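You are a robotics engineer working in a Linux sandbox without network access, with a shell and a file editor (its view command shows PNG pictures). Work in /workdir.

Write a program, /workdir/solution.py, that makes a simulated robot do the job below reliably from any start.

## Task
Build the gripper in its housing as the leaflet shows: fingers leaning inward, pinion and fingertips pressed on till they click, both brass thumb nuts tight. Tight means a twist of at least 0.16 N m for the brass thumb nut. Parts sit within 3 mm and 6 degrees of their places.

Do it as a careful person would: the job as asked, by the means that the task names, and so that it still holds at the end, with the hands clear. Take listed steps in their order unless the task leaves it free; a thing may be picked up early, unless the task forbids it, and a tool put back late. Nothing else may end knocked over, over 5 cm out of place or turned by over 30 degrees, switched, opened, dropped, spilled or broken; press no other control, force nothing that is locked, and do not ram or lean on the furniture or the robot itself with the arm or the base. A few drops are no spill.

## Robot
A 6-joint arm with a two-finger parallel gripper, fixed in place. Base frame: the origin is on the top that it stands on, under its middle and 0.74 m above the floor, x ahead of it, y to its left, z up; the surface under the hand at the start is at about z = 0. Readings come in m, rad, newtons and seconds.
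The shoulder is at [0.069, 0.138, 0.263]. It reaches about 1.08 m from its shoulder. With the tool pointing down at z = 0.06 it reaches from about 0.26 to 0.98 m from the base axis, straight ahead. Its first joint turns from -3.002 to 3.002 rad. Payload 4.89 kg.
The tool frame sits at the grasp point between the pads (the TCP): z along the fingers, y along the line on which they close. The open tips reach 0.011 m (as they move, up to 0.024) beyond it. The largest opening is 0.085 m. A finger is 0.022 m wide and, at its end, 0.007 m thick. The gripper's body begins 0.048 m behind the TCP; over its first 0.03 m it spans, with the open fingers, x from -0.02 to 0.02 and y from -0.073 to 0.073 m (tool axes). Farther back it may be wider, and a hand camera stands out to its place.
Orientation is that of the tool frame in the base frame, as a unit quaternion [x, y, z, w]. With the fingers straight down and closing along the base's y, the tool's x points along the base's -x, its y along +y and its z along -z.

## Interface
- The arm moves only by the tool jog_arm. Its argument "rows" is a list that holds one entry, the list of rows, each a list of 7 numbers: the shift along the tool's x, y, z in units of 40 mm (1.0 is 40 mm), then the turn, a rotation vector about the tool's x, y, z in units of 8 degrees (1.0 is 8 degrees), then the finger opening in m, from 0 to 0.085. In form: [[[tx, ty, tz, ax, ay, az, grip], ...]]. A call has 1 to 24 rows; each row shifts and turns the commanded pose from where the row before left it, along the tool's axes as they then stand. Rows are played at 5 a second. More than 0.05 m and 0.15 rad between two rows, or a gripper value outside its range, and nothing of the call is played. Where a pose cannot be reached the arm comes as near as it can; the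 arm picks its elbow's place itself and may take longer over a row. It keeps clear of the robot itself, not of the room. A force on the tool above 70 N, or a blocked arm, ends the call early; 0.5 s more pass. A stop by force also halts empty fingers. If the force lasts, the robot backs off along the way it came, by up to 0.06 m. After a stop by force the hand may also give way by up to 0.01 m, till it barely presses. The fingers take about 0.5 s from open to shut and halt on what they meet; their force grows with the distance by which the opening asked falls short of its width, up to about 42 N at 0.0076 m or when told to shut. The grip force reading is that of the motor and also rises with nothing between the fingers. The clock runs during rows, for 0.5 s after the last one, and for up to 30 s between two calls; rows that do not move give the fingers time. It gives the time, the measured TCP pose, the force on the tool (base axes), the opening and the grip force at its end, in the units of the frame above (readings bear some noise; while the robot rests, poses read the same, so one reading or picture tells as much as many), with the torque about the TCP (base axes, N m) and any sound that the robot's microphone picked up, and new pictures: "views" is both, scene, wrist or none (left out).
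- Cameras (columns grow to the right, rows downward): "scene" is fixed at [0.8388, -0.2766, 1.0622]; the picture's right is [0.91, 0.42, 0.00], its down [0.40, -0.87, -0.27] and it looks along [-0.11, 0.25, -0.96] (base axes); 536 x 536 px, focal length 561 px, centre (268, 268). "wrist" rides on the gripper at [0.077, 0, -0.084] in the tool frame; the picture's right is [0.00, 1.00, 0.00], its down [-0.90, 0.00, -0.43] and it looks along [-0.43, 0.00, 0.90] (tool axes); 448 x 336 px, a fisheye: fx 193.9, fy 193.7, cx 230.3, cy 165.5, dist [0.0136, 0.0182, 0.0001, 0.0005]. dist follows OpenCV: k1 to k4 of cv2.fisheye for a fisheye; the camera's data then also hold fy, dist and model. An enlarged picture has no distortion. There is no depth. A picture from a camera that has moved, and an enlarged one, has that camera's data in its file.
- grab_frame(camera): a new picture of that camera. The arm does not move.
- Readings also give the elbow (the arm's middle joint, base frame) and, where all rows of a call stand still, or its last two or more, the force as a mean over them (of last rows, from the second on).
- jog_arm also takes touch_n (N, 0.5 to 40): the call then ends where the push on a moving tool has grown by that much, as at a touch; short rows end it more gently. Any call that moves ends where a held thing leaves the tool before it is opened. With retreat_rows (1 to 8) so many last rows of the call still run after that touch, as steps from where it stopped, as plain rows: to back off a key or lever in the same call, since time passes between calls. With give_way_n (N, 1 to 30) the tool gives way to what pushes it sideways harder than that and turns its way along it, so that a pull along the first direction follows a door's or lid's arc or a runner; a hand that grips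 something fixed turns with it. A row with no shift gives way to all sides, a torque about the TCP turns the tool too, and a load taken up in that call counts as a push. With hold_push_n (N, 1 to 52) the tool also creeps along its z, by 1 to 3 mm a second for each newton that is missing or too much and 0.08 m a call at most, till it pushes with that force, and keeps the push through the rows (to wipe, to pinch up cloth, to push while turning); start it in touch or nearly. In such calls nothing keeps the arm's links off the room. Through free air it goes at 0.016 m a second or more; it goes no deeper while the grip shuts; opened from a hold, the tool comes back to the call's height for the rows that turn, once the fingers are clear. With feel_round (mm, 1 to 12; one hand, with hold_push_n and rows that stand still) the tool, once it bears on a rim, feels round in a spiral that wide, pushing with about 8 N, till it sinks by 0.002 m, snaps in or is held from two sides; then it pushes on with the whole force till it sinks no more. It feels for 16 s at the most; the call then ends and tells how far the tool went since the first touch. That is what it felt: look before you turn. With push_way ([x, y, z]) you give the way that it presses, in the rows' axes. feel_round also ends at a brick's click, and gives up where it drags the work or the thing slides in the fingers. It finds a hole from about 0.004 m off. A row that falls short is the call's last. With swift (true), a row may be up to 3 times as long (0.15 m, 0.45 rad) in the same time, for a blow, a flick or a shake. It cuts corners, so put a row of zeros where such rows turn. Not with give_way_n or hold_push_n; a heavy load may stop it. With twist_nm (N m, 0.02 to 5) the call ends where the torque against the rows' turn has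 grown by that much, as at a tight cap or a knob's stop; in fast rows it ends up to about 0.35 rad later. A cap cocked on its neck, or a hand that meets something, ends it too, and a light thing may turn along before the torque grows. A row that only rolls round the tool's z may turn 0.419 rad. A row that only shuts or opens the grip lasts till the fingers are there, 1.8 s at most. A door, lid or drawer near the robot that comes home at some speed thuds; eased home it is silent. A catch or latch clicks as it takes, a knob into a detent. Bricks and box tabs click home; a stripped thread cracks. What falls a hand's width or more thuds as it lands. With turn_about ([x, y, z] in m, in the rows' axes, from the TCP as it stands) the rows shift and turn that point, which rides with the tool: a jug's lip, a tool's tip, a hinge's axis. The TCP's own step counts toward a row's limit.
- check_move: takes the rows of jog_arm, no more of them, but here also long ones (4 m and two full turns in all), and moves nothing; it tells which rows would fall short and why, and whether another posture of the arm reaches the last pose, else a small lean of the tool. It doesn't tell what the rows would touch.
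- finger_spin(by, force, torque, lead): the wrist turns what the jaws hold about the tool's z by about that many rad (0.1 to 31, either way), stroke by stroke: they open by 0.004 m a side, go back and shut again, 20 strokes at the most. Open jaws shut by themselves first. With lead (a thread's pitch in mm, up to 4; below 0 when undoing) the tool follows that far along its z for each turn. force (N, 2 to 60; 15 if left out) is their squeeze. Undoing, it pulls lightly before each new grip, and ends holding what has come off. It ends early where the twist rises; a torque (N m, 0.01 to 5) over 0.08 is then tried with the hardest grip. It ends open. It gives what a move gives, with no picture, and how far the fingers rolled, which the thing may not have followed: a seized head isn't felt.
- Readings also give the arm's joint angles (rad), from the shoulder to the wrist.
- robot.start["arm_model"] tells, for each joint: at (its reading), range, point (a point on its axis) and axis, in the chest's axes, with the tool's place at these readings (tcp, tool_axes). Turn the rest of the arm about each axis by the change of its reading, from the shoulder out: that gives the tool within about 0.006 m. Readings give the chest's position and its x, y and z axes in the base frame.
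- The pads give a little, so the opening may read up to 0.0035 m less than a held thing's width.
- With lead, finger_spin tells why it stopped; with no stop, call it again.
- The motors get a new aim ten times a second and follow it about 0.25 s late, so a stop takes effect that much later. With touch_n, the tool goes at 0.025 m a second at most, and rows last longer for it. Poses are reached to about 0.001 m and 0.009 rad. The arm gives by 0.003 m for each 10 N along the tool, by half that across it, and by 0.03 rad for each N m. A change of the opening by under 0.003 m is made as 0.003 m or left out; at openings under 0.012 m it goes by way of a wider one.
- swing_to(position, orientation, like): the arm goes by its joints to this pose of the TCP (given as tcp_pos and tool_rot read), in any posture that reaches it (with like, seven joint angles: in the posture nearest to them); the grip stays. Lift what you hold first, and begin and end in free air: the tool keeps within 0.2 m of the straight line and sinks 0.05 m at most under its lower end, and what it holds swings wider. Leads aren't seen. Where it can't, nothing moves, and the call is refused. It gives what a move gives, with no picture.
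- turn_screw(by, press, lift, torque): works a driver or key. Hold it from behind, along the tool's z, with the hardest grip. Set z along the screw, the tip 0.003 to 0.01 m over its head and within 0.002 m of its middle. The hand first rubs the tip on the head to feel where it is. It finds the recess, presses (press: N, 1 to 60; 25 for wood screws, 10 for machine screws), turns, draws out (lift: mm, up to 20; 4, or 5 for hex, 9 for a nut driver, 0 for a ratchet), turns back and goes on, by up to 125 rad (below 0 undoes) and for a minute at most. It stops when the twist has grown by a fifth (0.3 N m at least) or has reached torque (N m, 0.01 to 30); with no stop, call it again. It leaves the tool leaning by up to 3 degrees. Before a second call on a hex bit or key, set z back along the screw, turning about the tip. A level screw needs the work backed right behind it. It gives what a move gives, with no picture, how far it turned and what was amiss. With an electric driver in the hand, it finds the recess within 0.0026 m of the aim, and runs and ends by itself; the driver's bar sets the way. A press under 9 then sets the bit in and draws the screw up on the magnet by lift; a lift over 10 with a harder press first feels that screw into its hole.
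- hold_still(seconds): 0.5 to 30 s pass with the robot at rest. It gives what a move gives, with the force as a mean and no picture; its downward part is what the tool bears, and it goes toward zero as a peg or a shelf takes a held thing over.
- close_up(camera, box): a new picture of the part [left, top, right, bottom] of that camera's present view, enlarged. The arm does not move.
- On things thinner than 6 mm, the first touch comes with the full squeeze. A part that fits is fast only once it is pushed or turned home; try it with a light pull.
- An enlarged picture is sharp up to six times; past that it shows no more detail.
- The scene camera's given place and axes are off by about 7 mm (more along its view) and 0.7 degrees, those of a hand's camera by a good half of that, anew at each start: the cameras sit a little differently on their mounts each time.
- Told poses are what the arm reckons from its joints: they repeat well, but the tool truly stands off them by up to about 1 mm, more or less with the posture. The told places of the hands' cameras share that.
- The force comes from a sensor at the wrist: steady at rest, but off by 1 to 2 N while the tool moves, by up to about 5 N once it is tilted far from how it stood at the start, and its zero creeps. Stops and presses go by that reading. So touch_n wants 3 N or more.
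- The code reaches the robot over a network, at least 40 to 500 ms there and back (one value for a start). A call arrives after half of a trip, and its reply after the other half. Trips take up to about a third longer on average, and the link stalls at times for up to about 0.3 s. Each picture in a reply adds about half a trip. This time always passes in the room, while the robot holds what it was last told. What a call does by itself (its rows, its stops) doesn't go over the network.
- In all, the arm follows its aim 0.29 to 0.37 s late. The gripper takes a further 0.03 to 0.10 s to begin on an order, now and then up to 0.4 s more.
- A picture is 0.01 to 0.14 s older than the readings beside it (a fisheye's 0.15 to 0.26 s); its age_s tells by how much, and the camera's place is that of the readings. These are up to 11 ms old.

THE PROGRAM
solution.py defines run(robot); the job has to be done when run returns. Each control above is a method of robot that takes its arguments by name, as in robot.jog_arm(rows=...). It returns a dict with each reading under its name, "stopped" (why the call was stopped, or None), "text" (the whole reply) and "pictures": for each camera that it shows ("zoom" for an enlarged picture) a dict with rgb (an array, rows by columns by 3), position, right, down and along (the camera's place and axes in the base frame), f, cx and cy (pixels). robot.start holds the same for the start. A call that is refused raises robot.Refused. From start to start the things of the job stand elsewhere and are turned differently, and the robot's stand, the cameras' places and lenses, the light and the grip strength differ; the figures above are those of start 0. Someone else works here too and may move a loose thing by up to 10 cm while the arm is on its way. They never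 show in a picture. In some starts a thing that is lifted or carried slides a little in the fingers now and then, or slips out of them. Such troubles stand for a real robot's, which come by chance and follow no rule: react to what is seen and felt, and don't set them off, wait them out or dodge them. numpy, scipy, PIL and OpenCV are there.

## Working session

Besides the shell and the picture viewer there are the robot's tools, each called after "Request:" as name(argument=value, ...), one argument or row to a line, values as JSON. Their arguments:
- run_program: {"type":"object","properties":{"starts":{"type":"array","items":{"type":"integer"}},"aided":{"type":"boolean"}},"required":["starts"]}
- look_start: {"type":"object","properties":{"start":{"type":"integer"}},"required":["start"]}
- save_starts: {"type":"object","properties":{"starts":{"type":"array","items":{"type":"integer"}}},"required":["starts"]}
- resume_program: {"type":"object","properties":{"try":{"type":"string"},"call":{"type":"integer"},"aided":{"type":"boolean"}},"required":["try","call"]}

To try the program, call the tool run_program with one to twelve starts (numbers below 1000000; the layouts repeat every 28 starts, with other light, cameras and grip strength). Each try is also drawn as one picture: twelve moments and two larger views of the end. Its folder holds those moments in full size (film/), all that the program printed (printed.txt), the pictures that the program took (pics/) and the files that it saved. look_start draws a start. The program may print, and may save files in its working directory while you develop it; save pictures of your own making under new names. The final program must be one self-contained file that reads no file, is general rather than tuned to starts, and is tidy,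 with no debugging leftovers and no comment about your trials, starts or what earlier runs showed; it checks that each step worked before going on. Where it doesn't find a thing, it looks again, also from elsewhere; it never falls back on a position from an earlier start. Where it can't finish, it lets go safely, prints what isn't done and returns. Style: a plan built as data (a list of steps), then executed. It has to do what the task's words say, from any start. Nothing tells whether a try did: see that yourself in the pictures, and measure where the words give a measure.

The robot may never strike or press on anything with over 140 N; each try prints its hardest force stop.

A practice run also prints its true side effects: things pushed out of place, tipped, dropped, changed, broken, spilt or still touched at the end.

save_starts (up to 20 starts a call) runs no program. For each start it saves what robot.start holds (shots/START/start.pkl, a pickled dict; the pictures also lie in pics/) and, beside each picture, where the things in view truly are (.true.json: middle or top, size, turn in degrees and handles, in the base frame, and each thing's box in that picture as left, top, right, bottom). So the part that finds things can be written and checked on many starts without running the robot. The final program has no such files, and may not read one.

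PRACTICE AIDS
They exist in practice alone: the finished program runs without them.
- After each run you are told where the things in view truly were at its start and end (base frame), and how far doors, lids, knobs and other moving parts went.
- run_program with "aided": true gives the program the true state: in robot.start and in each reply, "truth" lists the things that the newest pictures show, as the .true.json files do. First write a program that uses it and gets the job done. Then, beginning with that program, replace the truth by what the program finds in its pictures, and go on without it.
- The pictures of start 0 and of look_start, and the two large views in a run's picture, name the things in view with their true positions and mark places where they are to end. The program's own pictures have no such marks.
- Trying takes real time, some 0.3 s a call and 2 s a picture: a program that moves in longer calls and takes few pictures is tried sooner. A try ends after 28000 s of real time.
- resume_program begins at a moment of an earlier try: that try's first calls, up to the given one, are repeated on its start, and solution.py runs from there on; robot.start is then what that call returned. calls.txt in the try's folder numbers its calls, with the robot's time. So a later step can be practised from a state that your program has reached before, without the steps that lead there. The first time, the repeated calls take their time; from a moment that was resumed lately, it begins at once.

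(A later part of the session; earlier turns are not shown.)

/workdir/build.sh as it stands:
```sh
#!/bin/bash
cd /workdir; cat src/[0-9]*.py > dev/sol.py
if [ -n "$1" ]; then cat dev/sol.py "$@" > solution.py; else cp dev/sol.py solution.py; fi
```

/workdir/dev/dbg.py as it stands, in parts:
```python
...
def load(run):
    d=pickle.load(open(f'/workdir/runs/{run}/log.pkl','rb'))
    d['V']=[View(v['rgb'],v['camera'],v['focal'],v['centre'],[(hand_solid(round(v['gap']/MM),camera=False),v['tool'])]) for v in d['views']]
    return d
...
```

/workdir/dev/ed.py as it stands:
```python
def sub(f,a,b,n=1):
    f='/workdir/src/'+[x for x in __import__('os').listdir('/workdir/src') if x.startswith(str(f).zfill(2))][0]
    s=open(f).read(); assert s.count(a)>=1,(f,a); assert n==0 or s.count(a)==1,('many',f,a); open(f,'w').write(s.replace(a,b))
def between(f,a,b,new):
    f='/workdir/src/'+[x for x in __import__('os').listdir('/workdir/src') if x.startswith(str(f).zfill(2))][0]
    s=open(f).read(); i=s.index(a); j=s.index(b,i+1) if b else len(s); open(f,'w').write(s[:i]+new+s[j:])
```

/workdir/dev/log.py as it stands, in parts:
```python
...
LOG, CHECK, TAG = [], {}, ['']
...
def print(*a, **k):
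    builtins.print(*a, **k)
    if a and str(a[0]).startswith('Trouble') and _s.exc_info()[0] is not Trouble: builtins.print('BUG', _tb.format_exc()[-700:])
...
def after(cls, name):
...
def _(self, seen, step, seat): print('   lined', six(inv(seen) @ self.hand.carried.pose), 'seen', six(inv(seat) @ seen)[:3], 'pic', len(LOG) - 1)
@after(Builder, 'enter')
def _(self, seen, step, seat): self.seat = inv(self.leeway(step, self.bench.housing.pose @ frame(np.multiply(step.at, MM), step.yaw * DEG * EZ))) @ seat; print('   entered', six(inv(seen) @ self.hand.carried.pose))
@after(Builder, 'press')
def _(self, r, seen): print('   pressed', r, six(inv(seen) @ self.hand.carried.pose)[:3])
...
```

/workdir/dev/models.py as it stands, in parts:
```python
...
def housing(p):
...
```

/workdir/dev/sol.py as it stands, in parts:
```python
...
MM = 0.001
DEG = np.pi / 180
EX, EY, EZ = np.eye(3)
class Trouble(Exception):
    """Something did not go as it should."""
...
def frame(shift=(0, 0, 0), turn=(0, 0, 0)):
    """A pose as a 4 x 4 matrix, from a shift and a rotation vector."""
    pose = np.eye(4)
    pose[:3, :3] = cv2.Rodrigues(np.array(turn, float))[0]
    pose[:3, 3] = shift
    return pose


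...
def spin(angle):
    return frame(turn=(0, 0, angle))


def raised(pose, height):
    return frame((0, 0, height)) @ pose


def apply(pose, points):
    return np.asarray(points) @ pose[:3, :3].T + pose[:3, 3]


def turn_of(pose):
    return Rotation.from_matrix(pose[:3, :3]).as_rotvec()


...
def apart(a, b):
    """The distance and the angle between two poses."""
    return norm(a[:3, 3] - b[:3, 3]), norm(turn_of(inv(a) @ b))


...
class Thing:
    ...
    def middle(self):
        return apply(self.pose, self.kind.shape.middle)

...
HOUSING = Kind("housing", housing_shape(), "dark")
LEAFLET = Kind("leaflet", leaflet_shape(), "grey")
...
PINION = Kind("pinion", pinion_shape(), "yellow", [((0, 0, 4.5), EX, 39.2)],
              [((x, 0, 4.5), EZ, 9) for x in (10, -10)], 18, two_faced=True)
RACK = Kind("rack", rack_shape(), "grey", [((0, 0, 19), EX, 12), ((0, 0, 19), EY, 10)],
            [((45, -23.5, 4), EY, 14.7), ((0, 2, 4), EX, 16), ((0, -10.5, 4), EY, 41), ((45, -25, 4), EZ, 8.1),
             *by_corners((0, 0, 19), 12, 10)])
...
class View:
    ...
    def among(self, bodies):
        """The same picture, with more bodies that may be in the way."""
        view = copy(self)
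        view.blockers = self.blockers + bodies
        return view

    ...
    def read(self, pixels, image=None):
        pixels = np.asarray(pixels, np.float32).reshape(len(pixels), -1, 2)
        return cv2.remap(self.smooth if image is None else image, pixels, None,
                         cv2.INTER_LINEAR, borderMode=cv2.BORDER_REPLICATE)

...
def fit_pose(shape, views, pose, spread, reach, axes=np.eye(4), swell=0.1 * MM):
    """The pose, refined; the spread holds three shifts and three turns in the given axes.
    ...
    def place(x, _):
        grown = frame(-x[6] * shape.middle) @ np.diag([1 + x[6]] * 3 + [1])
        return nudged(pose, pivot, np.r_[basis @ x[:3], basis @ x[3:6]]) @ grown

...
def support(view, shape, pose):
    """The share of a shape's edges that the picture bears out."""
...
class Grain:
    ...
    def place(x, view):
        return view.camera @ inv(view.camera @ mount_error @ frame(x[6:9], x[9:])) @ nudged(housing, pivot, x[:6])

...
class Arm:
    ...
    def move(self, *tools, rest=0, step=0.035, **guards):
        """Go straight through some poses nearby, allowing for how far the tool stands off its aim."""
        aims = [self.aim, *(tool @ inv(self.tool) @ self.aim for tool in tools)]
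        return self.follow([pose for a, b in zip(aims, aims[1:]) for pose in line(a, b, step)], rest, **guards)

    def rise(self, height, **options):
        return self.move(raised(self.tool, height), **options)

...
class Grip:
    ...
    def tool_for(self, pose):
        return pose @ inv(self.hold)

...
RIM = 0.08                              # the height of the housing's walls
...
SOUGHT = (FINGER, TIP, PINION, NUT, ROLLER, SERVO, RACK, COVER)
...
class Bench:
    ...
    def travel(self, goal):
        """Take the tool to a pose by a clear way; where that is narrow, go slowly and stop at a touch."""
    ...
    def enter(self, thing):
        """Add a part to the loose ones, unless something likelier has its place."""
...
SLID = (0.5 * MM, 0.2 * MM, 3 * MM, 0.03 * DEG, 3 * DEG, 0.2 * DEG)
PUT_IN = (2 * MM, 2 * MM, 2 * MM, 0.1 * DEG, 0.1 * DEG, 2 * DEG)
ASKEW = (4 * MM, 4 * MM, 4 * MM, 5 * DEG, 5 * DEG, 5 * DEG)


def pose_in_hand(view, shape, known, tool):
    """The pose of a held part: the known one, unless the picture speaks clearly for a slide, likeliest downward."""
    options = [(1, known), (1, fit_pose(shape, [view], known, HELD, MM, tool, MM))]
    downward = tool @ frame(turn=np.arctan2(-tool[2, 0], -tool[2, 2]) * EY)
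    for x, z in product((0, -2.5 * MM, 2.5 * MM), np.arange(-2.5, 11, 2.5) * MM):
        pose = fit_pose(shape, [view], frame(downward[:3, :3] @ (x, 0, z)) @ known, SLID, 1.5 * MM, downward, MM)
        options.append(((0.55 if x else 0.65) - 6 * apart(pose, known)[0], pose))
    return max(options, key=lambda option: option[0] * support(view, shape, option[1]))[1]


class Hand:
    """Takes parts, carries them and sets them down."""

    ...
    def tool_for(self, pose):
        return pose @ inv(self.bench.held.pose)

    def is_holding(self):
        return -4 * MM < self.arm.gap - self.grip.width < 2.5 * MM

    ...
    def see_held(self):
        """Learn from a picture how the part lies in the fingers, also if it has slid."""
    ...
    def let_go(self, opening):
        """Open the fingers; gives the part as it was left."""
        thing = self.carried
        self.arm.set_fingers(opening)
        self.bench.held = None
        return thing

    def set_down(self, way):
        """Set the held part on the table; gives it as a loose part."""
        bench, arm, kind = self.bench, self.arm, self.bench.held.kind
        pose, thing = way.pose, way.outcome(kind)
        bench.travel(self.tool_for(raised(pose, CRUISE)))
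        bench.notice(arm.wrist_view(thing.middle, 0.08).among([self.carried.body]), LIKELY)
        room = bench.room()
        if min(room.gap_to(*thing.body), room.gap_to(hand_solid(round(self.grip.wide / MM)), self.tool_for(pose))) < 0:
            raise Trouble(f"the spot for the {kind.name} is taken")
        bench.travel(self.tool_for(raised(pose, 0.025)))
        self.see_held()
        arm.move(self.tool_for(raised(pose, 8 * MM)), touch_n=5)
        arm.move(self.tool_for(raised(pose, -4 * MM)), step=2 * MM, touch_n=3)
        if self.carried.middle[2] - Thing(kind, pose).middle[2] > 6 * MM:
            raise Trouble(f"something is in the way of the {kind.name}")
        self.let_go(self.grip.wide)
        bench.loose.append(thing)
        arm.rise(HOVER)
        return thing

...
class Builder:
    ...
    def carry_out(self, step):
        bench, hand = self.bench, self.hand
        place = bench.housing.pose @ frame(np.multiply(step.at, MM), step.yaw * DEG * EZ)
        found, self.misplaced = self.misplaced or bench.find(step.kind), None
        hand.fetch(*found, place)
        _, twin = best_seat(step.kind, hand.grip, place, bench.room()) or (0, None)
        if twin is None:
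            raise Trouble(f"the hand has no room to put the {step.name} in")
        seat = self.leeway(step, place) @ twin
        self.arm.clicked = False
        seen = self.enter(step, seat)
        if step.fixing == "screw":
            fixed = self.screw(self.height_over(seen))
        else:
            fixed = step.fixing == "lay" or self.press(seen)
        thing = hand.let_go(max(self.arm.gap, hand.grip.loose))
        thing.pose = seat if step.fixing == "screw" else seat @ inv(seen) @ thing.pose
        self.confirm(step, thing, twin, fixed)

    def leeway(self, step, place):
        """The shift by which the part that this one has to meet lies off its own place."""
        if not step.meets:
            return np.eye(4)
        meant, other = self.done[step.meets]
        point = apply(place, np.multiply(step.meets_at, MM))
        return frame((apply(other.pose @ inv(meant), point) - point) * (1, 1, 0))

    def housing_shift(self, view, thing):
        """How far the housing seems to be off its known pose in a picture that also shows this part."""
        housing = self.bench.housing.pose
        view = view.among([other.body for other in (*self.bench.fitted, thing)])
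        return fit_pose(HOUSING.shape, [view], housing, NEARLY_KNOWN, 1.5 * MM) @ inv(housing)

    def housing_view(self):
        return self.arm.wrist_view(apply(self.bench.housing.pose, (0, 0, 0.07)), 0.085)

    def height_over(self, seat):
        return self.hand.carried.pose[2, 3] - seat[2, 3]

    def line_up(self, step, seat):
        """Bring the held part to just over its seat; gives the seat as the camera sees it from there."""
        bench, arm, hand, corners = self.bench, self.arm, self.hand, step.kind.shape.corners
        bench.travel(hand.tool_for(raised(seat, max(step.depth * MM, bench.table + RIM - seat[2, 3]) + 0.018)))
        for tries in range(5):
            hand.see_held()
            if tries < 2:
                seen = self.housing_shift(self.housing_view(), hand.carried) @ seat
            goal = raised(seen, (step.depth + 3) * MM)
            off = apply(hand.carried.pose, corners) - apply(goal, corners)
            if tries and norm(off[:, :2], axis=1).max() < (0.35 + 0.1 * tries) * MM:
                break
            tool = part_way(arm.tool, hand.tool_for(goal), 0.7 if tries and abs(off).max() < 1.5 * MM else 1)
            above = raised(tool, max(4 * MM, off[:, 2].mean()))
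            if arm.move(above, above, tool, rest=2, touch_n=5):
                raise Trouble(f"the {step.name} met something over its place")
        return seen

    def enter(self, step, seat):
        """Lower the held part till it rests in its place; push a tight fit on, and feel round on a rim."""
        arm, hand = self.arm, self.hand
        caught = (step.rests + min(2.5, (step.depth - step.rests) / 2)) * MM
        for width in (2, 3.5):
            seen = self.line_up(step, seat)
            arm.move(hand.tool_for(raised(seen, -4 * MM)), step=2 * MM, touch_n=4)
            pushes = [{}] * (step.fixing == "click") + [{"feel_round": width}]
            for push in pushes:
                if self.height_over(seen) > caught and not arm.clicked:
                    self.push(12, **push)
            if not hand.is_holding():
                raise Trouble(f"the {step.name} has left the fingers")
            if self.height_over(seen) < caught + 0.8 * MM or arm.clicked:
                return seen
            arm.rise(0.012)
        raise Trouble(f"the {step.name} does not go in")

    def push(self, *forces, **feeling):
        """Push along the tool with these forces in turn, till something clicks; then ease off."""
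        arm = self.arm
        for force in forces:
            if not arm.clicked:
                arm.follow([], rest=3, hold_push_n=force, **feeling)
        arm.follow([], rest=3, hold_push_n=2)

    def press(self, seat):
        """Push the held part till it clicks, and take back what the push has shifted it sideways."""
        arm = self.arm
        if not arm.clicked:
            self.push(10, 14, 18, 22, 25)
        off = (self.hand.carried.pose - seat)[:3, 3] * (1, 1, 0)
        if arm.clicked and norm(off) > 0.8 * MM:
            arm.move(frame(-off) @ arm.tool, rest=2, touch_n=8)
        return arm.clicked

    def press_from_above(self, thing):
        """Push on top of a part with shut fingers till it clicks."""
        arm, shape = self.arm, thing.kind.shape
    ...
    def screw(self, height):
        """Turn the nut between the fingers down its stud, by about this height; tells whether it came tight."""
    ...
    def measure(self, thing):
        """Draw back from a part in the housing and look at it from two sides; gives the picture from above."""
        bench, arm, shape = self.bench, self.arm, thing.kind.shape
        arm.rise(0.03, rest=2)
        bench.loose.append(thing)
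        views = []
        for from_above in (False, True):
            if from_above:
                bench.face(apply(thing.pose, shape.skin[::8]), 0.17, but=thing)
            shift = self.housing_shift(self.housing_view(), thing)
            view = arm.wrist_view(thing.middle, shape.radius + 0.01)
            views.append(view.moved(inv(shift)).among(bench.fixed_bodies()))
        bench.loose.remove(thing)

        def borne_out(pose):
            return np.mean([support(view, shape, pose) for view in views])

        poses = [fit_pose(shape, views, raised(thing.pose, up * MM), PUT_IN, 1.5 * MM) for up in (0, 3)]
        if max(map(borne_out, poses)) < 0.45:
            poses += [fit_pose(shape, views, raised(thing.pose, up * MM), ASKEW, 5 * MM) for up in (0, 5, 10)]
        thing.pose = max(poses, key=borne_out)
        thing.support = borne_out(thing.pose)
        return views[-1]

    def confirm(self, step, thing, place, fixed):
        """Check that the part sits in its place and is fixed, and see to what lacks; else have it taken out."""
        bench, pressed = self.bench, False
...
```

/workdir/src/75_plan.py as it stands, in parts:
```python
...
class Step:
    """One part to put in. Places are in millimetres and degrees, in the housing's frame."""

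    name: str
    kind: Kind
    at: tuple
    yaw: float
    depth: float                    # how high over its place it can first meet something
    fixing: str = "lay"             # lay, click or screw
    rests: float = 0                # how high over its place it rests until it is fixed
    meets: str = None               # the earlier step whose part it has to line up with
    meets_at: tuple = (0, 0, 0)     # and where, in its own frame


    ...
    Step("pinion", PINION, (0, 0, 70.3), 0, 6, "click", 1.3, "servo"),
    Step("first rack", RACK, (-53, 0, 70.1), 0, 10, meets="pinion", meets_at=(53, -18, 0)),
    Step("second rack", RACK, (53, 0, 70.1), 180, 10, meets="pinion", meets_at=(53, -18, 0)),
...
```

```bash
cd /workdir && cat dev/e21.py dev/t36.py dev/ed.py dev/racks.py dev/brief.sh dev/stats.sh
```

```text
UPTO = 4
WIGGLE = [(0, 1), (0, 0), (0, -1.2), (1, -0.8), (2, -0.6), (0.7, -0.6), (-0.6, -0.6), (-2, -0.6), (-1.8, 0.8), (-0.6, 0.8), (0.6, 0.8), (1.8, 0.8),
          (1.8, 2), (0.6, 2), (-0.6, 2), (-1.8, 2), (-1.8, 0), (-1.8, -2), (-0.6, -2), (0.6, -2), (1.8, -2)]
def wiggle(self, seen, N=3):
    arm, hand = self.arm, self.hand
    rim = self.height_over(seen); n = 0; tr = []
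    for x, y in WIGGLE:
        n += 1
        off = inv(seen) @ hand.carried.pose
        shift = seen[:3, :3] @ (x * MM - off[0, 3], y * MM - off[1, 3], 0)
        arm.move(frame(shift) @ arm.tool, step=0.7 * MM, rest=1, hold_push_n=N)
        o = six(inv(seen) @ hand.carried.pose); f = np.array(arm.robot.last['force']) @ seen[:3, :3]
        tr.append('(%.1f %.1f %.1f F %.0f %.0f %.0f)' % (*o[:3], *f))
        if self.height_over(seen) < rim - 2 * MM: break
    return n, tr
_en = Builder.enter
def enter(self, step, seat):
    if step.kind is not RACK: return _en(self, step, seat)
    arm, hand = self.arm, self.hand
    offs = [(0, 0), (1.3, 0), (-1.3, 0), (0, -1.6), (0, 1.3), (1.2, -1.4), (-1.2, 1.2), (-1.2, -1.4), (1.2, 1.2)]
    for ox, oy in offs:
        seen = self.line_up(step, seat @ frame((ox * MM, oy * MM, 0))); true = seen @ frame((-ox * MM, -oy * MM, 0))
        arm.move(hand.tool_for(raised(seen, -4 * MM)), step=2 * MM, touch_n=4)
        print('T', (ox, oy), 'touch', six(inv(true) @ hand.carried.pose), arm.robot.last['force'], arm.robot.last['torque'])
        if self.height_over(seen) > 4 * MM:
            n, tr = wiggle(self, seen); print('T  ', n, ' '.join(tr))
            arm.move(raised(arm.tool, -self.height_over(seen) - 4 * MM), step=2 * MM, touch_n=4)
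            print('T   end', six(inv(true) @ hand.carried.pose), arm.robot.last['force'])
        arm.rise(0.016 - self.height_over(seen))
    return _en(self, step, seat)
Builder.enter = enter
from dbg import *
import glob
def six(p): return np.r_[p[:3, 3] / MM, turn_of(p) / DEG]
K={k.name:k for k in (*SOUGHT,HOUSING,LEAFLET)}
def un(t): return Thing(K[t[0]],t[1],t[2])
S={s.name:s for s in PLAN}; out={}
for p in sorted(glob.glob('/workdir/runs/04[1236]*')):
    run=p.split('/')[-1]; d=load(run); H=d['H']; last=None; seenn={}
    for i,(v,m) in enumerate(zip(d['V'],d['views'])):
        if 'after' in m: last=m
        if m['tag'].startswith('housing_view<line_up') and S[m['step']].meets:
            step=S[m['step']]; c=pickle.loads(d['check'][m['step']]); done={k:un(t) for k,(s,t) in c['seats'].items()}
            seenn[step.name]=seenn.get(step.name,0)+1
            if seenn[step.name]%2 and step.kind is not RACK: continue
            other=done[step.meets]; held=Thing(step.kind,m['tool']@last['after'])
            vv=v.among([t.body for t in (*done.values(),held)])
            sh=fit_pose(HOUSING.shape,[vv],H,NEARLY_KNOWN,1.5*MM)@inv(H)
            w=v.among([t.body for t in (*done.values(),held) if t is not other]+[(HOUSING.shape,sh@H)])
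            p0=sh@other.pose
            sp=(0.5*MM,0.5*MM,0.1*MM,1e-5,1e-5,5*DEG) if other.kind is PINION else (2*MM,0.7*MM,0.1*MM,1e-5,1e-5,DEG)
            p1=fit_pose(other.kind.shape,[w],p0,sp,2*MM,H)
            out.setdefault(step.name,[]).append('%s pic %d %s q %.2f -> %.2f n %d'%(run,i,six(inv(p0)@p1)[[0,1,5]],support(w,other.kind.shape,p0),support(w,other.kind.shape,p1),len(edges_in(w,other.kind.shape,p1))))
for k,l in out.items():
    print(k); print('\n'.join('   '+x for x in l if '046' not in x or 'rack' not in k or int(x.split()[2])<112))
def sub(f,a,b,n=1):
    f='/workdir/src/'+[x for x in __import__('os').listdir('/workdir/src') if x.startswith(str(f).zfill(2))][0]
    s=open(f).read(); assert s.count(a)>=1,(f,a); assert n==0 or s.count(a)==1,('many',f,a); open(f,'w').write(s.replace(a,b))
def between(f,a,b,new):
    f='/workdir/src/'+[x for x in __import__('os').listdir('/workdir/src') if x.startswith(str(f).zfill(2))][0]
    s=open(f).read(); i=s.index(a); j=s.index(b,i+1) if b else len(s); open(f,'w').write(s[:i]+new+s[j:])
import re,glob,sys
for f in sorted(glob.glob('/workdir/runs/0[2-9]*/full.txt')):
    run=f.split('/')[3]
    if int(run[:3])<int(sys.argv[1]): continue
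    step=None; out=[]; pin=''
    for l in open(f):
        if l.startswith('=='): step=l[3:].split(' call')[0]
        if step=='pinion' and '   measured' in l: pin=re.search(r'\[(.*?)\]',l)[1]
        if step and 'rack' in step:
            if 'lined' in l: out.append([step[:3],' '.join(re.search(r'\[(.*?)\]',l)[1].split()[i] for i in (0,1,5)),'seen '+' '.join(re.search(r'seen \[(.*?)\]',l)[1].split()[:2]),''])
            if 'feel_round' in l and out: out[-1][3]+='FEEL '
            if 'entered' in l and out: out[-1].append('ent '+' '.join(re.search(r'\[(.*?)\]',l)[1].split()[i] for i in (0,1,2,3)))
            if '   measured' in l and out: out[-1].append('meas '+' '.join(re.search(r'\[(.*?)\]',l)[1].split()[i] for i in (0,1,2,5)))
    if out: print(run,'pinion',' '.join(pin.split()[i] for i in (0,1,5)) if pin else '')
    for o in out: print('    ',' | '.join(o))
#!/bin/bash
grep -v "^The \|^loose\|jog_arm {'touch_n': [34]}\|hold_push_n': \(2\|1[0248]\|2[25]\)}.*| None | {'mean force': [^h]*$\|lined\|entered\|finger_spin\|^housing" /workdir/runs/$1*/full.txt | sed 's/\[[-0-9. ]*\] q 0/q 0/; s/ cpu.*//; s/; the commanded.*//' | cut -c1-150
#!/bin/bash
# clicks, nut stops, worst measured offsets
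for d in /workdir/runs/$1*; do echo "$(basename $d): snaps $(grep -c "'heard': 'snap'" $d/full.txt) twist $(grep -c 'twist at the wrist rose' $d/full.txt) other-heard $(grep -o "'heard': '[a-z, ]*'" $d/full.txt | grep -v snap | sort | uniq -c | tr -s ' \n' ' ') feel $(grep -c feel_round $d/full.txt) pressedFalse $(grep -c 'pressed False' $d/full.txt) measured $(grep -c measured $d/full.txt) minq $(grep measured $d/full.txt | grep -o 'q 0.[0-9]*' | sort | head -1) took $(grep -c took $d/full.txt) $(grep took $d/full.txt | grep -o 'q 0.[0-9]*' | sort | head -2 | tr '\n' ' ') inspect $(grep -o -- '-> 0.[0-9]*' $d/full.txt | sort | head -2| tr '\n' ' ') None $(grep -c -- '-> None' $d/full.txt) study $(grep -c '   study' $d/full.txt)"; done
```

```bash
cd /workdir && cat dev/dbg.py && cat src/70_bench.py && cd dev && timeout 500 python t36.py | cut -c1-110 | awk 'BEGIN{p=0} /^[a-z]/{p=($0 ~ /finger$/)} p{print}'
```

```text
import pickle, numpy as np, cv2, json, time, sys
from PIL import Image
from sol import *
np.set_printoptions(precision=2,suppress=True,linewidth=170)
def overlay(view,items,scale=1,text=''):
    im=cv2.resize(view.rgb,None,fx=scale,fy=scale,interpolation=cv2.INTER_CUBIC).copy()
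    for sh,pose in items:
        for u in view.pixels(apply(pose,sh.points[edges_in(view,sh,pose)])):
            x,y=np.round((u+.5)*scale-.5).astype(int); im[y:y+1,x:x+1]=(0,255,0)
    cv2.putText(im,text,(3,14),0,0.45,(255,0,0),1)
    return im
def sheet(tiles,out,cols,size=None):
    size=size or tiles[0].shape[0]
    tiles=[cv2.resize(t,(size,size),interpolation=cv2.INTER_AREA) if t.shape[:2]!=(size,size) else t for t in tiles]
    while len(tiles)%cols: tiles.append(tiles[0]*0)
    Image.fromarray(np.vstack([np.hstack(tiles[i:i+cols]) for i in range(0,len(tiles),cols)])).save(out)
def load(run):
    d=pickle.load(open(f'/workdir/runs/{run}/log.pkl','rb'))
    d['V']=[View(v['rgb'],v['camera'],v['focal'],v['centre'],[(hand_solid(round(v['gap']/MM),camera=False),v['tool'])]) for v in d['views']]
    return d
def resid(view,shape,pose):
    ch=edges_in(view,shape,pose); px,n=view.outline(shape,pose,ch); m,w=view.find_edges(px,n,2.5); return np.median(abs(m[w>0.3]))*view.pixel_size(apply(pose,shape.middle))*1000
KINDS=(SERVO,PINION,RACK,COVER,NUT,FINGER,TIP)
def truth(layout):
    tr={}
    for c in('scene','wrist'):
        for x in json.load(open(f'/workdir/shots/{layout%28}/pics/000_{c}.true.json'))['things']: tr[x['name'],tuple(x['centre'])]=x
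    return list(tr.values())
NAME={'servo':SERVO,'toothed rack':RACK,'gripper finger':FINGER,'cover plate':COVER,'pinion':PINION,'fingertip':TIP,'brass thumb nut':NUT,'roller':ROLLER}
def true_thing(x,off=0):
    k=NAME[x['name']]; rest=k.rests[1 if x['tilt']>45 else 0]
    p=spin((x['yaw']+off)*DEG)@rest; m=apply(p,k.shape.middle)
    return Thing(k,frame((x['centre'][0]-m[0],x['centre'][1]-m[1],x['foot_top_z'][0]))@p)
# ---------------------------------------------------------------- the bench

RIM = 0.08                              # the height of the housing's walls
SIGHT = unit(np.array([-0.2, 0, 1]))    # a line of sight past the fingers, in the tool frame
LEANS = [0, 0.2, *(size * 1j ** quarter for size in (0.4, 0.7) for quarter in np.arange(0, 4, 0.5))]
SURVEY = [(way * x, y, 0) for way, y in ((1, -0.05), (-1, 0.13), (1, -0.23)) for x in np.linspace(-0.33, 0.33, 5)]
FAINT, LIKELY, CLEAR = 0.3, 0.42, 0.5   # the support for a part that may be there, up to one that is
SOUGHT = (FINGER, TIP, PINION, NUT, ROLLER, SERVO, RACK, COVER)


def overlap(a, b):
    inside = a.kind.shape.distance(apply(inv(a.pose) @ b.pose, b.kind.shape.cloud))
    return inside.min() < -1.5 * MM or norm(a.middle - b.middle) < 0.01


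def likeliest(things, kind):
    return max((thing for thing in things if thing.kind is kind), key=lambda thing: thing.support, default=None)


class Bench:
    """What is known of the things on the bench, and the ways to look at them."""

    def __init__(self, arm):
        self.arm = arm
        self.housing = self.leaflet = self.held = None
        self.loose, self.fitted = [], []
        self.fallen = set()     # the kinds of which a part may lie any way up
        self.hints = []         # spots where such a part may lie askew
        self.barred = []

    @property
    def table(self):
        return self.housing.pose[2, 3]

    def fixed_bodies(self):
        return [self.housing.body, self.leaflet.body, *(thing.body for thing in self.fitted),
                (NEXT_LEAFLET, self.housing.pose)]

    def bodies(self, but=None):
        return self.fixed_bodies() + [thing.body for thing in self.loose if thing is not but]

    def room(self, but=None):
        return Room(self.housing.pose, self.bodies(but), self.barred)

    @contextmanager
    def attempting(self, tool):
        """If there is trouble in getting to this pose or working there, it is barred till the next part is taken."""
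        try:
            yield
        except Trouble:
            self.barred.append(tool)
            raise

    def travel(self, goal):
        """Take the tool to a pose by a clear way; where that is narrow, go slowly and stop at a touch."""
        arm, room, opening = self.arm, self.room(), max(self.arm.gap, self.arm.opening)
        poses = room.route(arm.aim, goal, opening, self.held)
        if poses is None:
            raise Trouble("there is no clear way for the arm")
        near = [room.clearance(pose, opening, self.held, -1, True) < 0.012 for pose in (arm.aim, *poses)]
        for narrow, leg in groupby(range(len(poses)), lambda i: near[i] or near[i + 1]):
            stopped = arm.follow([poses[i] for i in leg], rest=2, **{"touch_n": 12} if narrow else {})
            if stopped:
                raise Trouble(f"the arm stopped on its way: {stopped}")

    def sighting(self, point, distance, lean, roll):
        """The tool's pose that has the camera at this distance from the point.

        The lean is a complex number: radians away from the shoulder, and to the left.
        """
        outward = unit((point - SHOULDER) * (1, 1, 0))
        along = -frame(turn=np.imag(lean) * outward + np.real(lean) * cross(outward, EZ))[:3, 2]
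        tool = frame(point)
        for _ in range(3):
            tool = rolled(tool[:3, 3], along, roll)
            tool[:3, 3] = point - tool[:3, :3] @ (distance * SIGHT + self.arm.mount[:3, 3])
        return tool

    def face(self, points, distance, but=None, slant=0.0, unlike=()):
        """Take the camera to where it sees these points best: at about this slant, and unlike some earlier views."""
        arm, room, bodies, middle = self.arm, self.room(), self.bodies(but), points.mean(0)
        now = roll_of(arm.tool)

        def cost(tool):
            eye = apply(tool, arm.mount[:3, 3])
            way = unit(eye - middle)
            return (abs(np.arccos(way[2]) - slant) + 0.3 * tilt_of(tool) + 0.06 * abs(roll_of(tool) - now)
                    + 2 * hidden(eye, points, bodies).mean()
                    + 5 * sum(max(0, way @ unit(view.eye - middle) - 0.75) for view in unlike))

        for farther in (0, 0.05, 0.1, 0.15):
            tools = [self.sighting(middle, distance + farther, lean, roll)
                     for lean, roll in product(LEANS, np.linspace(-2.8, 2.8, 9))]
            for tool in sorted((tool for tool in tools if arm_points(tool) is not None), key=cost):
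                if not room.bars(tool) and room.clearance(tool, arm.gap, self.held) > 0.015:
                    with self.attempting(tool):
                        return self.travel(tool)
        raise Trouble("the camera cannot get to look there")

    def get_to_know(self):
        self.arm.opening = WIDEST
        self.find_fixtures()
        self.calibrate()
        self.survey()

    def find_fixtures(self):
        """Find the housing and the leaflet behind it; if they do not show, lift the hand and use its camera too."""
        arm = self.arm
        for attempt in range(5):
            if attempt % 2:
                arm.rise(0.06, rest=2)
            view = arm.wrist_view(np.array([0.7, 0, 0]), 0.4) if attempt in (2, 4) else arm.scene_view()
            housing = find_housing(view)
            if housing.support >= 0.4:
                ways = [(pose, find_leaflet(view, pose)) for pose in (housing.pose, housing.pose @ spin(np.pi))]
                merits = [support(view, HOUSING.shape, pose) + leaflet.support for pose, leaflet in ways]
                housing.pose, self.leaflet = ways[np.argmax(merits)]
                self.housing = housing
                return
        raise Trouble("the housing is not to be seen")

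    def calibrate(self):
        """Look at the housing from all round and at the pads, to learn its true pose and that of the hand's camera."""
        arm, housing, room = self.arm, self.housing, self.room()
        leaflet = inv(housing.pose) @ self.leaflet.pose
        views, pad_views = [], []
        for lean, roll in ((0, -2.4), (0.4, -1.6), (0, -0.8), (-0.3, 0), (0, 0.8), (0.4, 1.6), (0, 2.4)):
            middle = apply(housing.pose, (0, 0, 0.07))
            tool = self.sighting(middle, 0.24, lean, roll)
            if room.clearance(tool, arm.gap) < 0.015:
                continue
            self.travel(tool)
            views.append(arm.wrist_view(middle, 0.09))
            if len(views) % 3 == 1:
                pad_views.append(arm.wrist_view(tool[:3, 3], 0.065))
            if len(views) == 1:
                facing = spin(turn_of(housing.pose)[2])
                housing.pose = match(views[0], HOUSING, middle * (1, 1, 0), 0.045, [facing], 10 * DEG).pose
        housing.pose, error = fit_housing_and_mount(views, housing.pose, np.eye(4), 0.5 * DEG)
        error = inv(arm.told_mount) @ fit_mount(pad_views, arm.told_mount @ error)
        housing.pose, arm.mount_error = fit_housing_and_mount(views, housing.pose, error, 0)
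        self.leaflet.pose = housing.pose @ leaflet

    def notice(self, view, least=FAINT):
        """Bring the list of loose parts up to date with a picture; those in full view need the least support."""
        view = bare = view.among(self.fixed_bodies())

        def in_full_view(thing):
            return bare.shows(apply(thing.pose, thing.kind.shape.cloud)).mean() > 0.9

        for thing in filter(in_full_view, self.loose):
            thing.pose = fit_pose(thing.kind.shape, [view], thing.pose, ON_TABLE, 3 * MM)
            thing.support = likeness(view, thing.kind, thing.pose)
        view = view.among([thing.body for thing in self.loose if thing.support >= CLEAR])
        for kind in SOUGHT:
            rests = kind.rests if kind in self.fallen else kind.rests[:kind.usual]
            for spot in spots_for(view, kind, self.table):
                x, y, _ = apply(inv(self.housing.pose), spot)
                if -0.53 < x < 0.47 and abs(y) < WALL:
                    thing = match(view, kind, spot, 0.015 + 0.2 * kind.shape.radius, rests)
                    if self.enter(thing) and thing.support >= CLEAR:
                        view = view.among([thing.body])
                    elif kind in self.fallen:
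                        self.hints.append(replace(thing, pose=frame(spot) @ kind.rests[0]))
        self.loose = [thing for thing in self.loose if thing.support >= least or not in_full_view(thing)]

    def enter(self, thing):
        """Add a part to the loose ones, unless something likelier has its place."""
        if thing.support < FAINT or overlap(self.housing, thing):
            return False
        rivals = [other for other in self.loose if overlap(thing, other)]
        if any(other.support > thing.support for other in rivals):
            return False
        self.loose = [other for other in self.loose if other not in rivals] + [thing]
        return True

    def look_over(self, point):
        with suppress(Trouble):
            self.face(point[None], 0.27)
            self.notice(self.arm.wrist_view(point, 0.135))

    def survey(self, shift=(0, 0, 0), until=None):
        """Look over the table round the housing, if wanted only till a part of some kind is seen."""
        for spot in SURVEY:
            self.look_over(apply(self.housing.pose, np.add(spot, shift)))
            if any(thing.kind is until and thing.support >= CLEAR for thing in self.loose):
                return

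    def inspect(self, guess, slant=0.3):
        """Look closely at a part and its neighbours; gives the part as it really lies (or None), and the picture."""
        kind, radius, facing = guess.kind, guess.kind.shape.radius, guess.pose[:3, 2]
        self.face(apply(guess.pose, kind.shape.skin[::8]), 0.2, guess, slant)
        self.notice(self.arm.wrist_view(guess.middle, 0.11), LIKELY)
        guess = min((thing for thing in self.loose if thing.kind is kind and norm(thing.middle - guess.middle) < 0.03),
                    key=lambda thing: norm(thing.middle - guess.middle), default=guess)
        self.loose = [thing for thing in self.loose if thing is not guess]
        sure = [thing.body for thing in self.loose if thing.support >= CLEAR and not overlap(thing, guess)]
        view = self.arm.wrist_view(guess.middle, radius + 0.02).among(self.fixed_bodies() + sure)
        thing = match(view, kind, np.r_[guess.middle[:2], self.table], 0.01 + 0.1 * radius, kind.rests, thorough=True)
        return self.accept(thing, CLEAR, facing), view

    def accept(self, thing, least, facing):
        """The part, now listed in place of whatever was thought to lie there; None if its support is too small."""
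        if thing.support < least:
            return None
        thing.suppose_facing(facing)
        self.loose = [other for other in self.loose if not overlap(thing, other)] + [thing]
        return thing

    def misfit(self, thing):
        """How far a part is from just touching the table or other things."""
        others = [other.body for other in self.loose if not overlap(thing, other)]
        room = Room(self.housing.pose, self.fixed_bodies() + others)
        return abs(min(room.gap_to(*thing.body), room.height_of(*thing.body)))

    def study(self, kind, point, rise=None):
        """Look from three sides for a part that may lie any way: on the table, or within some rise of a point."""
        radius, views = kind.shape.radius, []
        if rise is None:
            point, rise = np.r_[point[:2], self.table + 0.004 + radius / 2], radius / 2
        aside = 0.008 + 0.5 * radius
        for slant in (0, 0.55, 0.55):
            self.face(point[None], 0.23, slant=slant, unlike=views)
            views.append(self.arm.wrist_view(point, radius + aside + 0.6 * rise).among(self.fixed_bodies()))
        thing = match_askew(views, kind, guesses_askew(views, kind, point, (aside, aside, rise)), self.misfit)
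        return self.accept(thing, LIKELY, EZ), views[0]

    def spots_on_housing(self, kind):
        """Points on the housing where a part of this kind may lie: its colour, where no such part belongs."""
        top = apply(self.housing.pose, (0, 0, RIM + 0.005))
        self.face(top[None], 0.25)
        view = self.arm.wrist_view(top, 0.135)
        alike = [thing.body for thing in self.fitted if thing.kind.colour == kind.colour]
        colour = "yellow" if kind is NUT else kind.colour   # steel glares like brass
        evidence = (view.colours[colour] & ~view.colours["black"] & ~view.cover_mask(alike + view.blockers, 2)
                    & view.cover_mask([self.housing.body], 0 if kind.colour == "grey" else 12))
        return [view.point_at(pixel, top[2])
                for pixel in clusters(evidence, 2 * kind.shape.radius / view.pixel_size(top), 0.04, 2)]

    def sightings(self, kind, left):
        """Close looks at ever less likely places for a part; each gives the part (or None) and a picture."""
        if left:
            yield self.inspect(left)
            yield self.study(kind, left.middle)
        for shift, slant in ((None, 0.3), ((0, 0, 0), 0.5), ((-0.1, 0.08, 0), 0), ((0.08, -0.06, 0), 0.6)):
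            if shift:
                self.survey(shift, until=kind)
                self.fallen.add(kind)
            if kind in self.fallen:
                for spot in self.spots_on_housing(kind):
                    yield self.study(kind, spot, 0.035)
            for _ in range(5):
                if guess := likeliest(self.loose, kind):
                    yield self.inspect(guess, slant)
            for _ in range(3):
                if hint := likeliest(self.hints, kind):
                    self.hints = [other for other in self.hints if norm(other.middle - hint.middle) > 0.03]
                    yield self.study(kind, hint.middle)

    def find(self, kind, left=None):
        """A loose part of this kind and a close picture of it; if one was just left somewhere, that one."""
        for thing, view in self.sightings(kind, left):
            if thing:
                return thing, view
        raise Trouble(f"no {kind.name} is to be seen")


first finger
   041_start63 pic 174 [-0.66  0.03 -0.13] q 0.28 -> 0.55 n 178
   042_start68 pic 125 [-0.39 -0.07  0.26] q 0.42 -> 0.60 n 189
   042_start69 pic 130 [-0.31 -0.04  0.15] q 0.45 -> 0.58 n 166
   042_start70 pic 133 [-0.41 -0.29  0.27] q 0.32 -> 0.51 n 168
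   042_start71 pic 143 [-0.2   0.48 -0.17] q 0.30 -> 0.69 n 227
   043_start74 pic 143 [-0.24 -0.07  0.17] q 0.50 -> 0.50 n 175
   043_start75 pic 208 [ 1.05  1.1  -0.28] q 0.23 -> 0.42 n 141
   043_start76 pic 176 [-0.09  0.   -0.42] q 0.48 -> 0.54 n 166
   043_start77 pic 126 [ 0.09  0.05 -0.08] q 0.75 -> 0.77 n 186
second finger
   041_start63 pic 187 [-0.04  0.09 -0.04] q 0.61 -> 0.61 n 147
   042_start68 pic 137 [-0.14  0.   -0.09] q 0.66 -> 0.67 n 159
   042_start69 pic 144 [-0.   -0.05 -0.02] q 0.76 -> 0.75 n 181
   042_start70 pic 156 [-0.05  0.    0.09] q 0.78 -> 0.79 n 189
   042_start71 pic 158 [ 0.05  0.01 -0.09] q 0.78 -> 0.79 n 194
   043_start74 pic 156 [-0.03 -0.07  0.1 ] q 0.78 -> 0.76 n 190
   043_start75 pic 220 [-0.13 -1.77  0.47] q 0.31 -> 0.67 n 160
   043_start76 pic 188 [-0.1   0.01  0.11] q 0.62 -> 0.66 n 159
   043_start77 pic 139 [-0.25 -0.13 -0.01] q 0.58 -> 0.74 n 247
```

```bash
cd /workdir/dev && cat > /tmp/e1.py <<'EOF'
from ed import *
sub(80,'''ASKEW = (4 * MM, 4 * MM, 4 * MM, 5 * DEG, 5 * DEG, 5 * DEG)
''','''ASKEW = (4 * MM, 4 * MM, 4 * MM, 5 * DEG, 5 * DEG, 5 * DEG)

# The parts that can still move once they are in: a step of that motion, and how far their pose may be off.
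PLAY = {PINION: (spin(6.7 * DEG), (0.5 * MM, 0.5 * MM, 0.1 * MM, 1e-5, 1e-5, 5 * DEG)),
        RACK: (frame(1.5 * MM * EX), (2 * MM, 0.7 * MM, 0.1 * MM, 1e-5, 1e-5, DEG))}
''')
sub(80,'''        options.append(((0.55 if x else 0.65) - 6 * apart(pose, known)[0], pose))
''','''        options.append(((0.55 if x else 0.65) - 6 * apart(pose, known)[0], pose))
    if support(view, shape, options[1][1]) < 0.6:
        for turn in np.arange(-30, 31, 5) * DEG:
            turned = tool @ frame(turn=turn * EY) @ inv(tool) @ known
            options.append((0.6, fit_pose(shape, [view], turned, SLID, 1.5 * MM, downward, MM)))
''')
sub(80,'''Thing(kind, pose).middle[2] > 6 * MM:''','''Thing(kind, pose).middle[2] > 4 * MM + kind.shape.radius / 5:''')
between(80,'''        seat = self.leeway(step, place) @ twin''','''    def housing_shift''','''        self.arm.clicked = False
        seen = self.mesh(step, twin) if step.fixing == "mesh" else self.enter(step, twin)
        if not hand.is_holding():
            raise Trouble(f"the {step.name} has left the fingers")
        if step.fixing == "screw":
            fixed = self.screw(self.height_over(seen))
        else:
            fixed = step.fixing != "click" or self.press(seen)
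        thing, seat = hand.let_go(max(self.arm.gap, hand.grip.loose)), self.seat_for(step, twin)
        thing.pose = seat if step.fixing == "screw" else seat @ inv(seen) @ thing.pose
        self.confirm(step, thing, twin, fixed)

    def seat_for(self, step, place):
        """The place, shifted as far as the part that this one has to meet lies off its own."""
        if not step.meets:
            return place
        meant, other = self.done[step.meets]
        point = apply(place, np.multiply(step.meets_at, MM))
        return frame((apply(other.pose @ inv(meant), point) - point) * (1, 1, 0)) @ place

    def keep_track_of(self, name, view):
        """Bring the pose of an earlier step's part up to date with a picture, if it can have moved."""
        meant, thing = self.done[name]
        if thing.kind not in PLAY:
            return
        shape, (motion, spread) = thing.kind.shape, PLAY[thing.kind]
        view = view.among([self.bench.housing.body, *(other.body for other in self.bench.fitted if other is not thing)])
        poses = [fit_pose(shape, [view], thing.pose @ moved, spread, 2 * MM, meant)
                 for moved in (np.eye(4), motion, inv(motion))]
        pose = max([thing.pose, *poses], key=partial(support, view, shape))
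        if support(view, shape, pose) > 0.45:
            thing.pose = min(pose @ thing.kind.twins, key=lambda twin: apart(twin, meant)[1])

''')
between(80,'''    def line_up''','''            goal = raised(seen, (step.depth + 3)''','''    def sight_seat(self, step, place):
        """The held part's seat as the camera sees it from here."""
        view, carried = self.housing_view(), self.hand.carried
        shift = self.housing_shift(view, carried)
        if step.meets:
            self.keep_track_of(step.meets, view.among([carried.body]).moved(inv(shift), with_blockers=True))
        return shift @ self.seat_for(step, place)

    def line_up(self, step, place):
        """Bring the held part to just over its seat; gives the seat as the camera sees it from there."""
        bench, arm, hand, corners = self.bench, self.arm, self.hand, step.kind.shape.corners
        height = max(step.depth * MM, bench.table + RIM - place[2, 3]) + 0.018
        bench.travel(hand.tool_for(raised(self.seat_for(step, place), height)))
        for tries in range(5):
            hand.see_held()
            if tries < 2:
                seen = self.sight_seat(step, place)
''')
sub(80,'.moved(inv(shift), with_blockers=True))','.moved(inv(shift)))')
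sub(80,'def enter(self, step, seat):','def enter(self, step, place):')
sub(80,'''            seen = self.line_up(step, seat)
            arm.move(hand.tool_for(raised(seen, -4 * MM)), step=2 * MM, touch_n=4)
''','''            seen = self.line_up(step, place)
            self.lower_to(seen)
''')
sub(80,'''            if not hand.is_holding():
                raise Trouble(f"the {step.name} has left the fingers")
            if self.height_over(seen) < caught + 0.8 * MM or arm.clicked:
                return seen
            arm.rise(0.012)
        raise Trouble(f"the {step.name} does not go in")
''','''            if self.height_over(seen) < caught + 0.8 * MM or arm.clicked:
                return seen
            arm.rise(0.012)
        raise Trouble(f"the {step.name} does not go in")

    def mesh(self, step, place):
        """Lower a rack into the pinion's teeth. Sliding on them would only turn the pinion, so lift and aim anew."""
        arm = self.arm
        for across in (0, 0.6, -0.5, 0):
            seen = self.line_up(step, place)
            for along in (0, 0, 0.6, -0.6):
                aim = seen @ frame((along * MM, across * MM, 0))
                if along or across or self.height_over(seen) < (step.depth + 2.5) * MM:
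                    arm.move(self.hand.tool_for(raised(aim, self.height_over(seen))), rest=1, touch_n=5)
                self.lower_to(aim)
                if 2.5 * MM < self.height_over(seen) < 7 * MM:
                    self.push(8)
                if self.height_over(seen) < 3 * MM:
                    return seen
                arm.rise((step.depth + 2) * MM - self.height_over(seen), rest=1)
        raise Trouble(f"the {step.name} does not go in")

    def lower_to(self, seat):
        self.arm.move(self.hand.tool_for(raised(seat, -4 * MM)), step=2 * MM, touch_n=4)
''')
sub(80,'''        arm, hand = self.arm, self.hand
        caught =''','''        arm = self.arm
        caught =''')
sub(80,'''        if max(map(borne_out, poses)) < 0.45:
            poses += [fit_pose(shape, views, raised(thing.pose, up * MM), ASKEW, 5 * MM) for up in (0, 5, 10)]
        thing.pose = max(poses, key=borne_out)
''','''        pose = max(poses, key=borne_out)
        if borne_out(pose) < 0.62:
            poses = [fit_pose(shape, views, raised(thing.pose, up * MM), ASKEW, 5 * MM) for up in (0, 5, 10)]
            pose = max([pose, *poses], key=lambda other: borne_out(other) * (1 if other is pose else 0.85))
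        thing.pose = pose
''')
sub(75,'# lay, click or screw','# lay, mesh, click or screw')
sub(75,'''0, 10, meets="pinion"''','''0, 10, "mesh", meets="pinion"''',0)
EOF
python -c "exec(open('/tmp/e1.py').read())" && sed -n 18,32p ../src/75_plan.py
```

```text
PLAN = [
    Step("servo", SERVO, (0, 0, 32.2), 0, 14.5),
    Step("pinion", PINION, (0, 0, 70.3), 0, 6, "click", 1.3, "servo"),
    Step("first rack", RACK, (-53, 0, 70.1), 0, 10, "mesh", meets="pinion", meets_at=(53, -18, 0)),
    Step("second rack", RACK, (53, 0, 70.1), 180, 10, "mesh", meets="pinion", meets_at=(53, -18, 0)),
    Step("cover plate", COVER, (0, 0, 80), 0, 12.5),
    Step("first thumb nut", NUT, (0, 46, 85), 0, 7.7, "screw", 5.7),
    Step("second thumb nut", NUT, (0, -46, 85), 0, 7.7, "screw", 5.7),
    Step("first finger", FINGER, (-53, 0, 78.1), 0, 24.5, meets="first rack"),
    Step("second finger", FINGER, (53, 0, 78.1), 180, 24.5, meets="second rack"),
    Step("first fingertip", TIP, (-43, 0, 134), 0, 8.5, "click", 3.2, "first finger"),
    Step("second fingertip", TIP, (43, 0, 134), 0, 8.5, "click", 3.2, "second finger"),
]
```

```bash
cd /workdir/dev && cat > /tmp/e1.py <<'EOF'
from ed import *
between(80,'''        arm = self.arm
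        for across in''','''    def lower_to''','''        arm, clear = self.arm, (step.depth + 2) * MM
        for across in (0, 0.6, -0.5, 0):
            seen = self.line_up(step, place)
            for along in (0, 0, 0.6, -0.6):
                aim = seen @ frame((along * MM, across * MM, 0))
                arm.move(self.hand.tool_for(raised(aim, clear)), rest=1, touch_n=5)
                self.lower_to(aim)
                if 2.5 * MM < self.height_over(seen) < 7 * MM:
                    self.push(8)
                if self.height_over(seen) < 3 * MM:
                    return seen
                arm.rise(clear - self.height_over(seen), rest=1)
        raise Trouble(f"the {step.name} does not go in")

''')
s=open('/workdir/dev/log.py').read()
a=s.index("@after(Builder, 'enter')"); b=s.index("@after(Builder, 'press')")
s=s[:a]+'''def _entered(self, seen, step, seat): self.seat = seat; print('   entered', six(inv(seen) @ self.hand.carried.pose))
after(Builder, 'enter')(_entered); after(Builder, 'mesh')(_entered)
@after(Builder, 'lower_to')
def _(self, r, seat):
    if self.bench.held.kind is RACK: print('   dab', six(inv(seat) @ self.hand.carried.pose)[:3], self.arm.robot.last['force'])
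@after(Builder, 'keep_track_of')
def _(self, r, name):
    meant, t = self.done[name]
    if t.kind in PLAY: print('   tracked', name, six(inv(meant) @ t.pose)[[0, 1, 5]], 'pic', len(LOG) - 1)
'''+s[b:]
open('/workdir/dev/log.py','w').write(s)
EOF
python -c "exec(open('/tmp/e1.py').read())" && cd .. && ./build.sh dev/log.py && cd dev && cat > t37.py <<'EOF'
from dbg import *
import glob
def six(p): return np.r_[p[:3, 3] / MM, turn_of(p) / DEG]
K={k.name:k for k in (*SOUGHT,HOUSING,LEAFLET)}
for p in sorted(glob.glob('/workdir/runs/04[123]*')):
    run=p.split('/')[-1]; d=load(run); n=0; t0=time.time()
    for i,(v,m) in enumerate(zip(d['V'],d['views'])):
        if 'after' not in m: continue
        c=pickle.loads(d['check'][m['step']]); bodies=[(HOUSING.shape,d['H']),(LEAFLET.shape,d['L'])]+[(K[t[0]].shape,t[1]) for s,t in c['seats'].values()]
        sh=K[m['kind']].shape; w=v.among(bodies); n+=1
        q0=support(w,sh,m['tool']@m['after'])
        if q0>0.66: continue
        new=pose_in_hand(w,sh,m['tool']@m['before'],m['tool'])
        a,b=apart(new,m['tool']@m['after'])
        if a>0.3*MM or b>0.5*DEG: print(run,i,m['kind'],m['tag'],'q %.2f -> %.2f'%(q0,support(w,sh,new)),np.r_[(inv(m['tool'])@new-m['after'])[:3,3]/MM,turn_of(inv(m['tool'])@new@inv(m['after']))/DEG])
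    print(run,n,'%.0f s'%(time.time()-t0))
EOF
timeout 560 python t37.py
```

```text
041_start63 67 12 s
042_start68 43 1 s
042_start69 57 6 s
042_start70 54 7 s
042_start71 60 4 s
043_start72 28 20 s
043_start74 55 7 s
043_start75 86 rack see_held< q 0.46 -> 0.80 [ 1.02  0.36 -0.49  0.01  1.83 -0.11]
043_start75 89 rack see_held< q 0.61 -> 0.72 [ 0.54  0.27 -1.02  0.   -0.22 -0.  ]
043_start75 104 rack see_held< q 0.40 -> 0.67 [ 1.17  0.37 -0.49  0.01  1.83 -0.1 ]
043_start75 120 rack see_held< q 0.38 -> 0.75 [ 1.76  0.49 -1.11  0.01  3.86 -0.12]
043_start75 84 67 s
043_start76 71 11 s
043_start77 52 3 s
```

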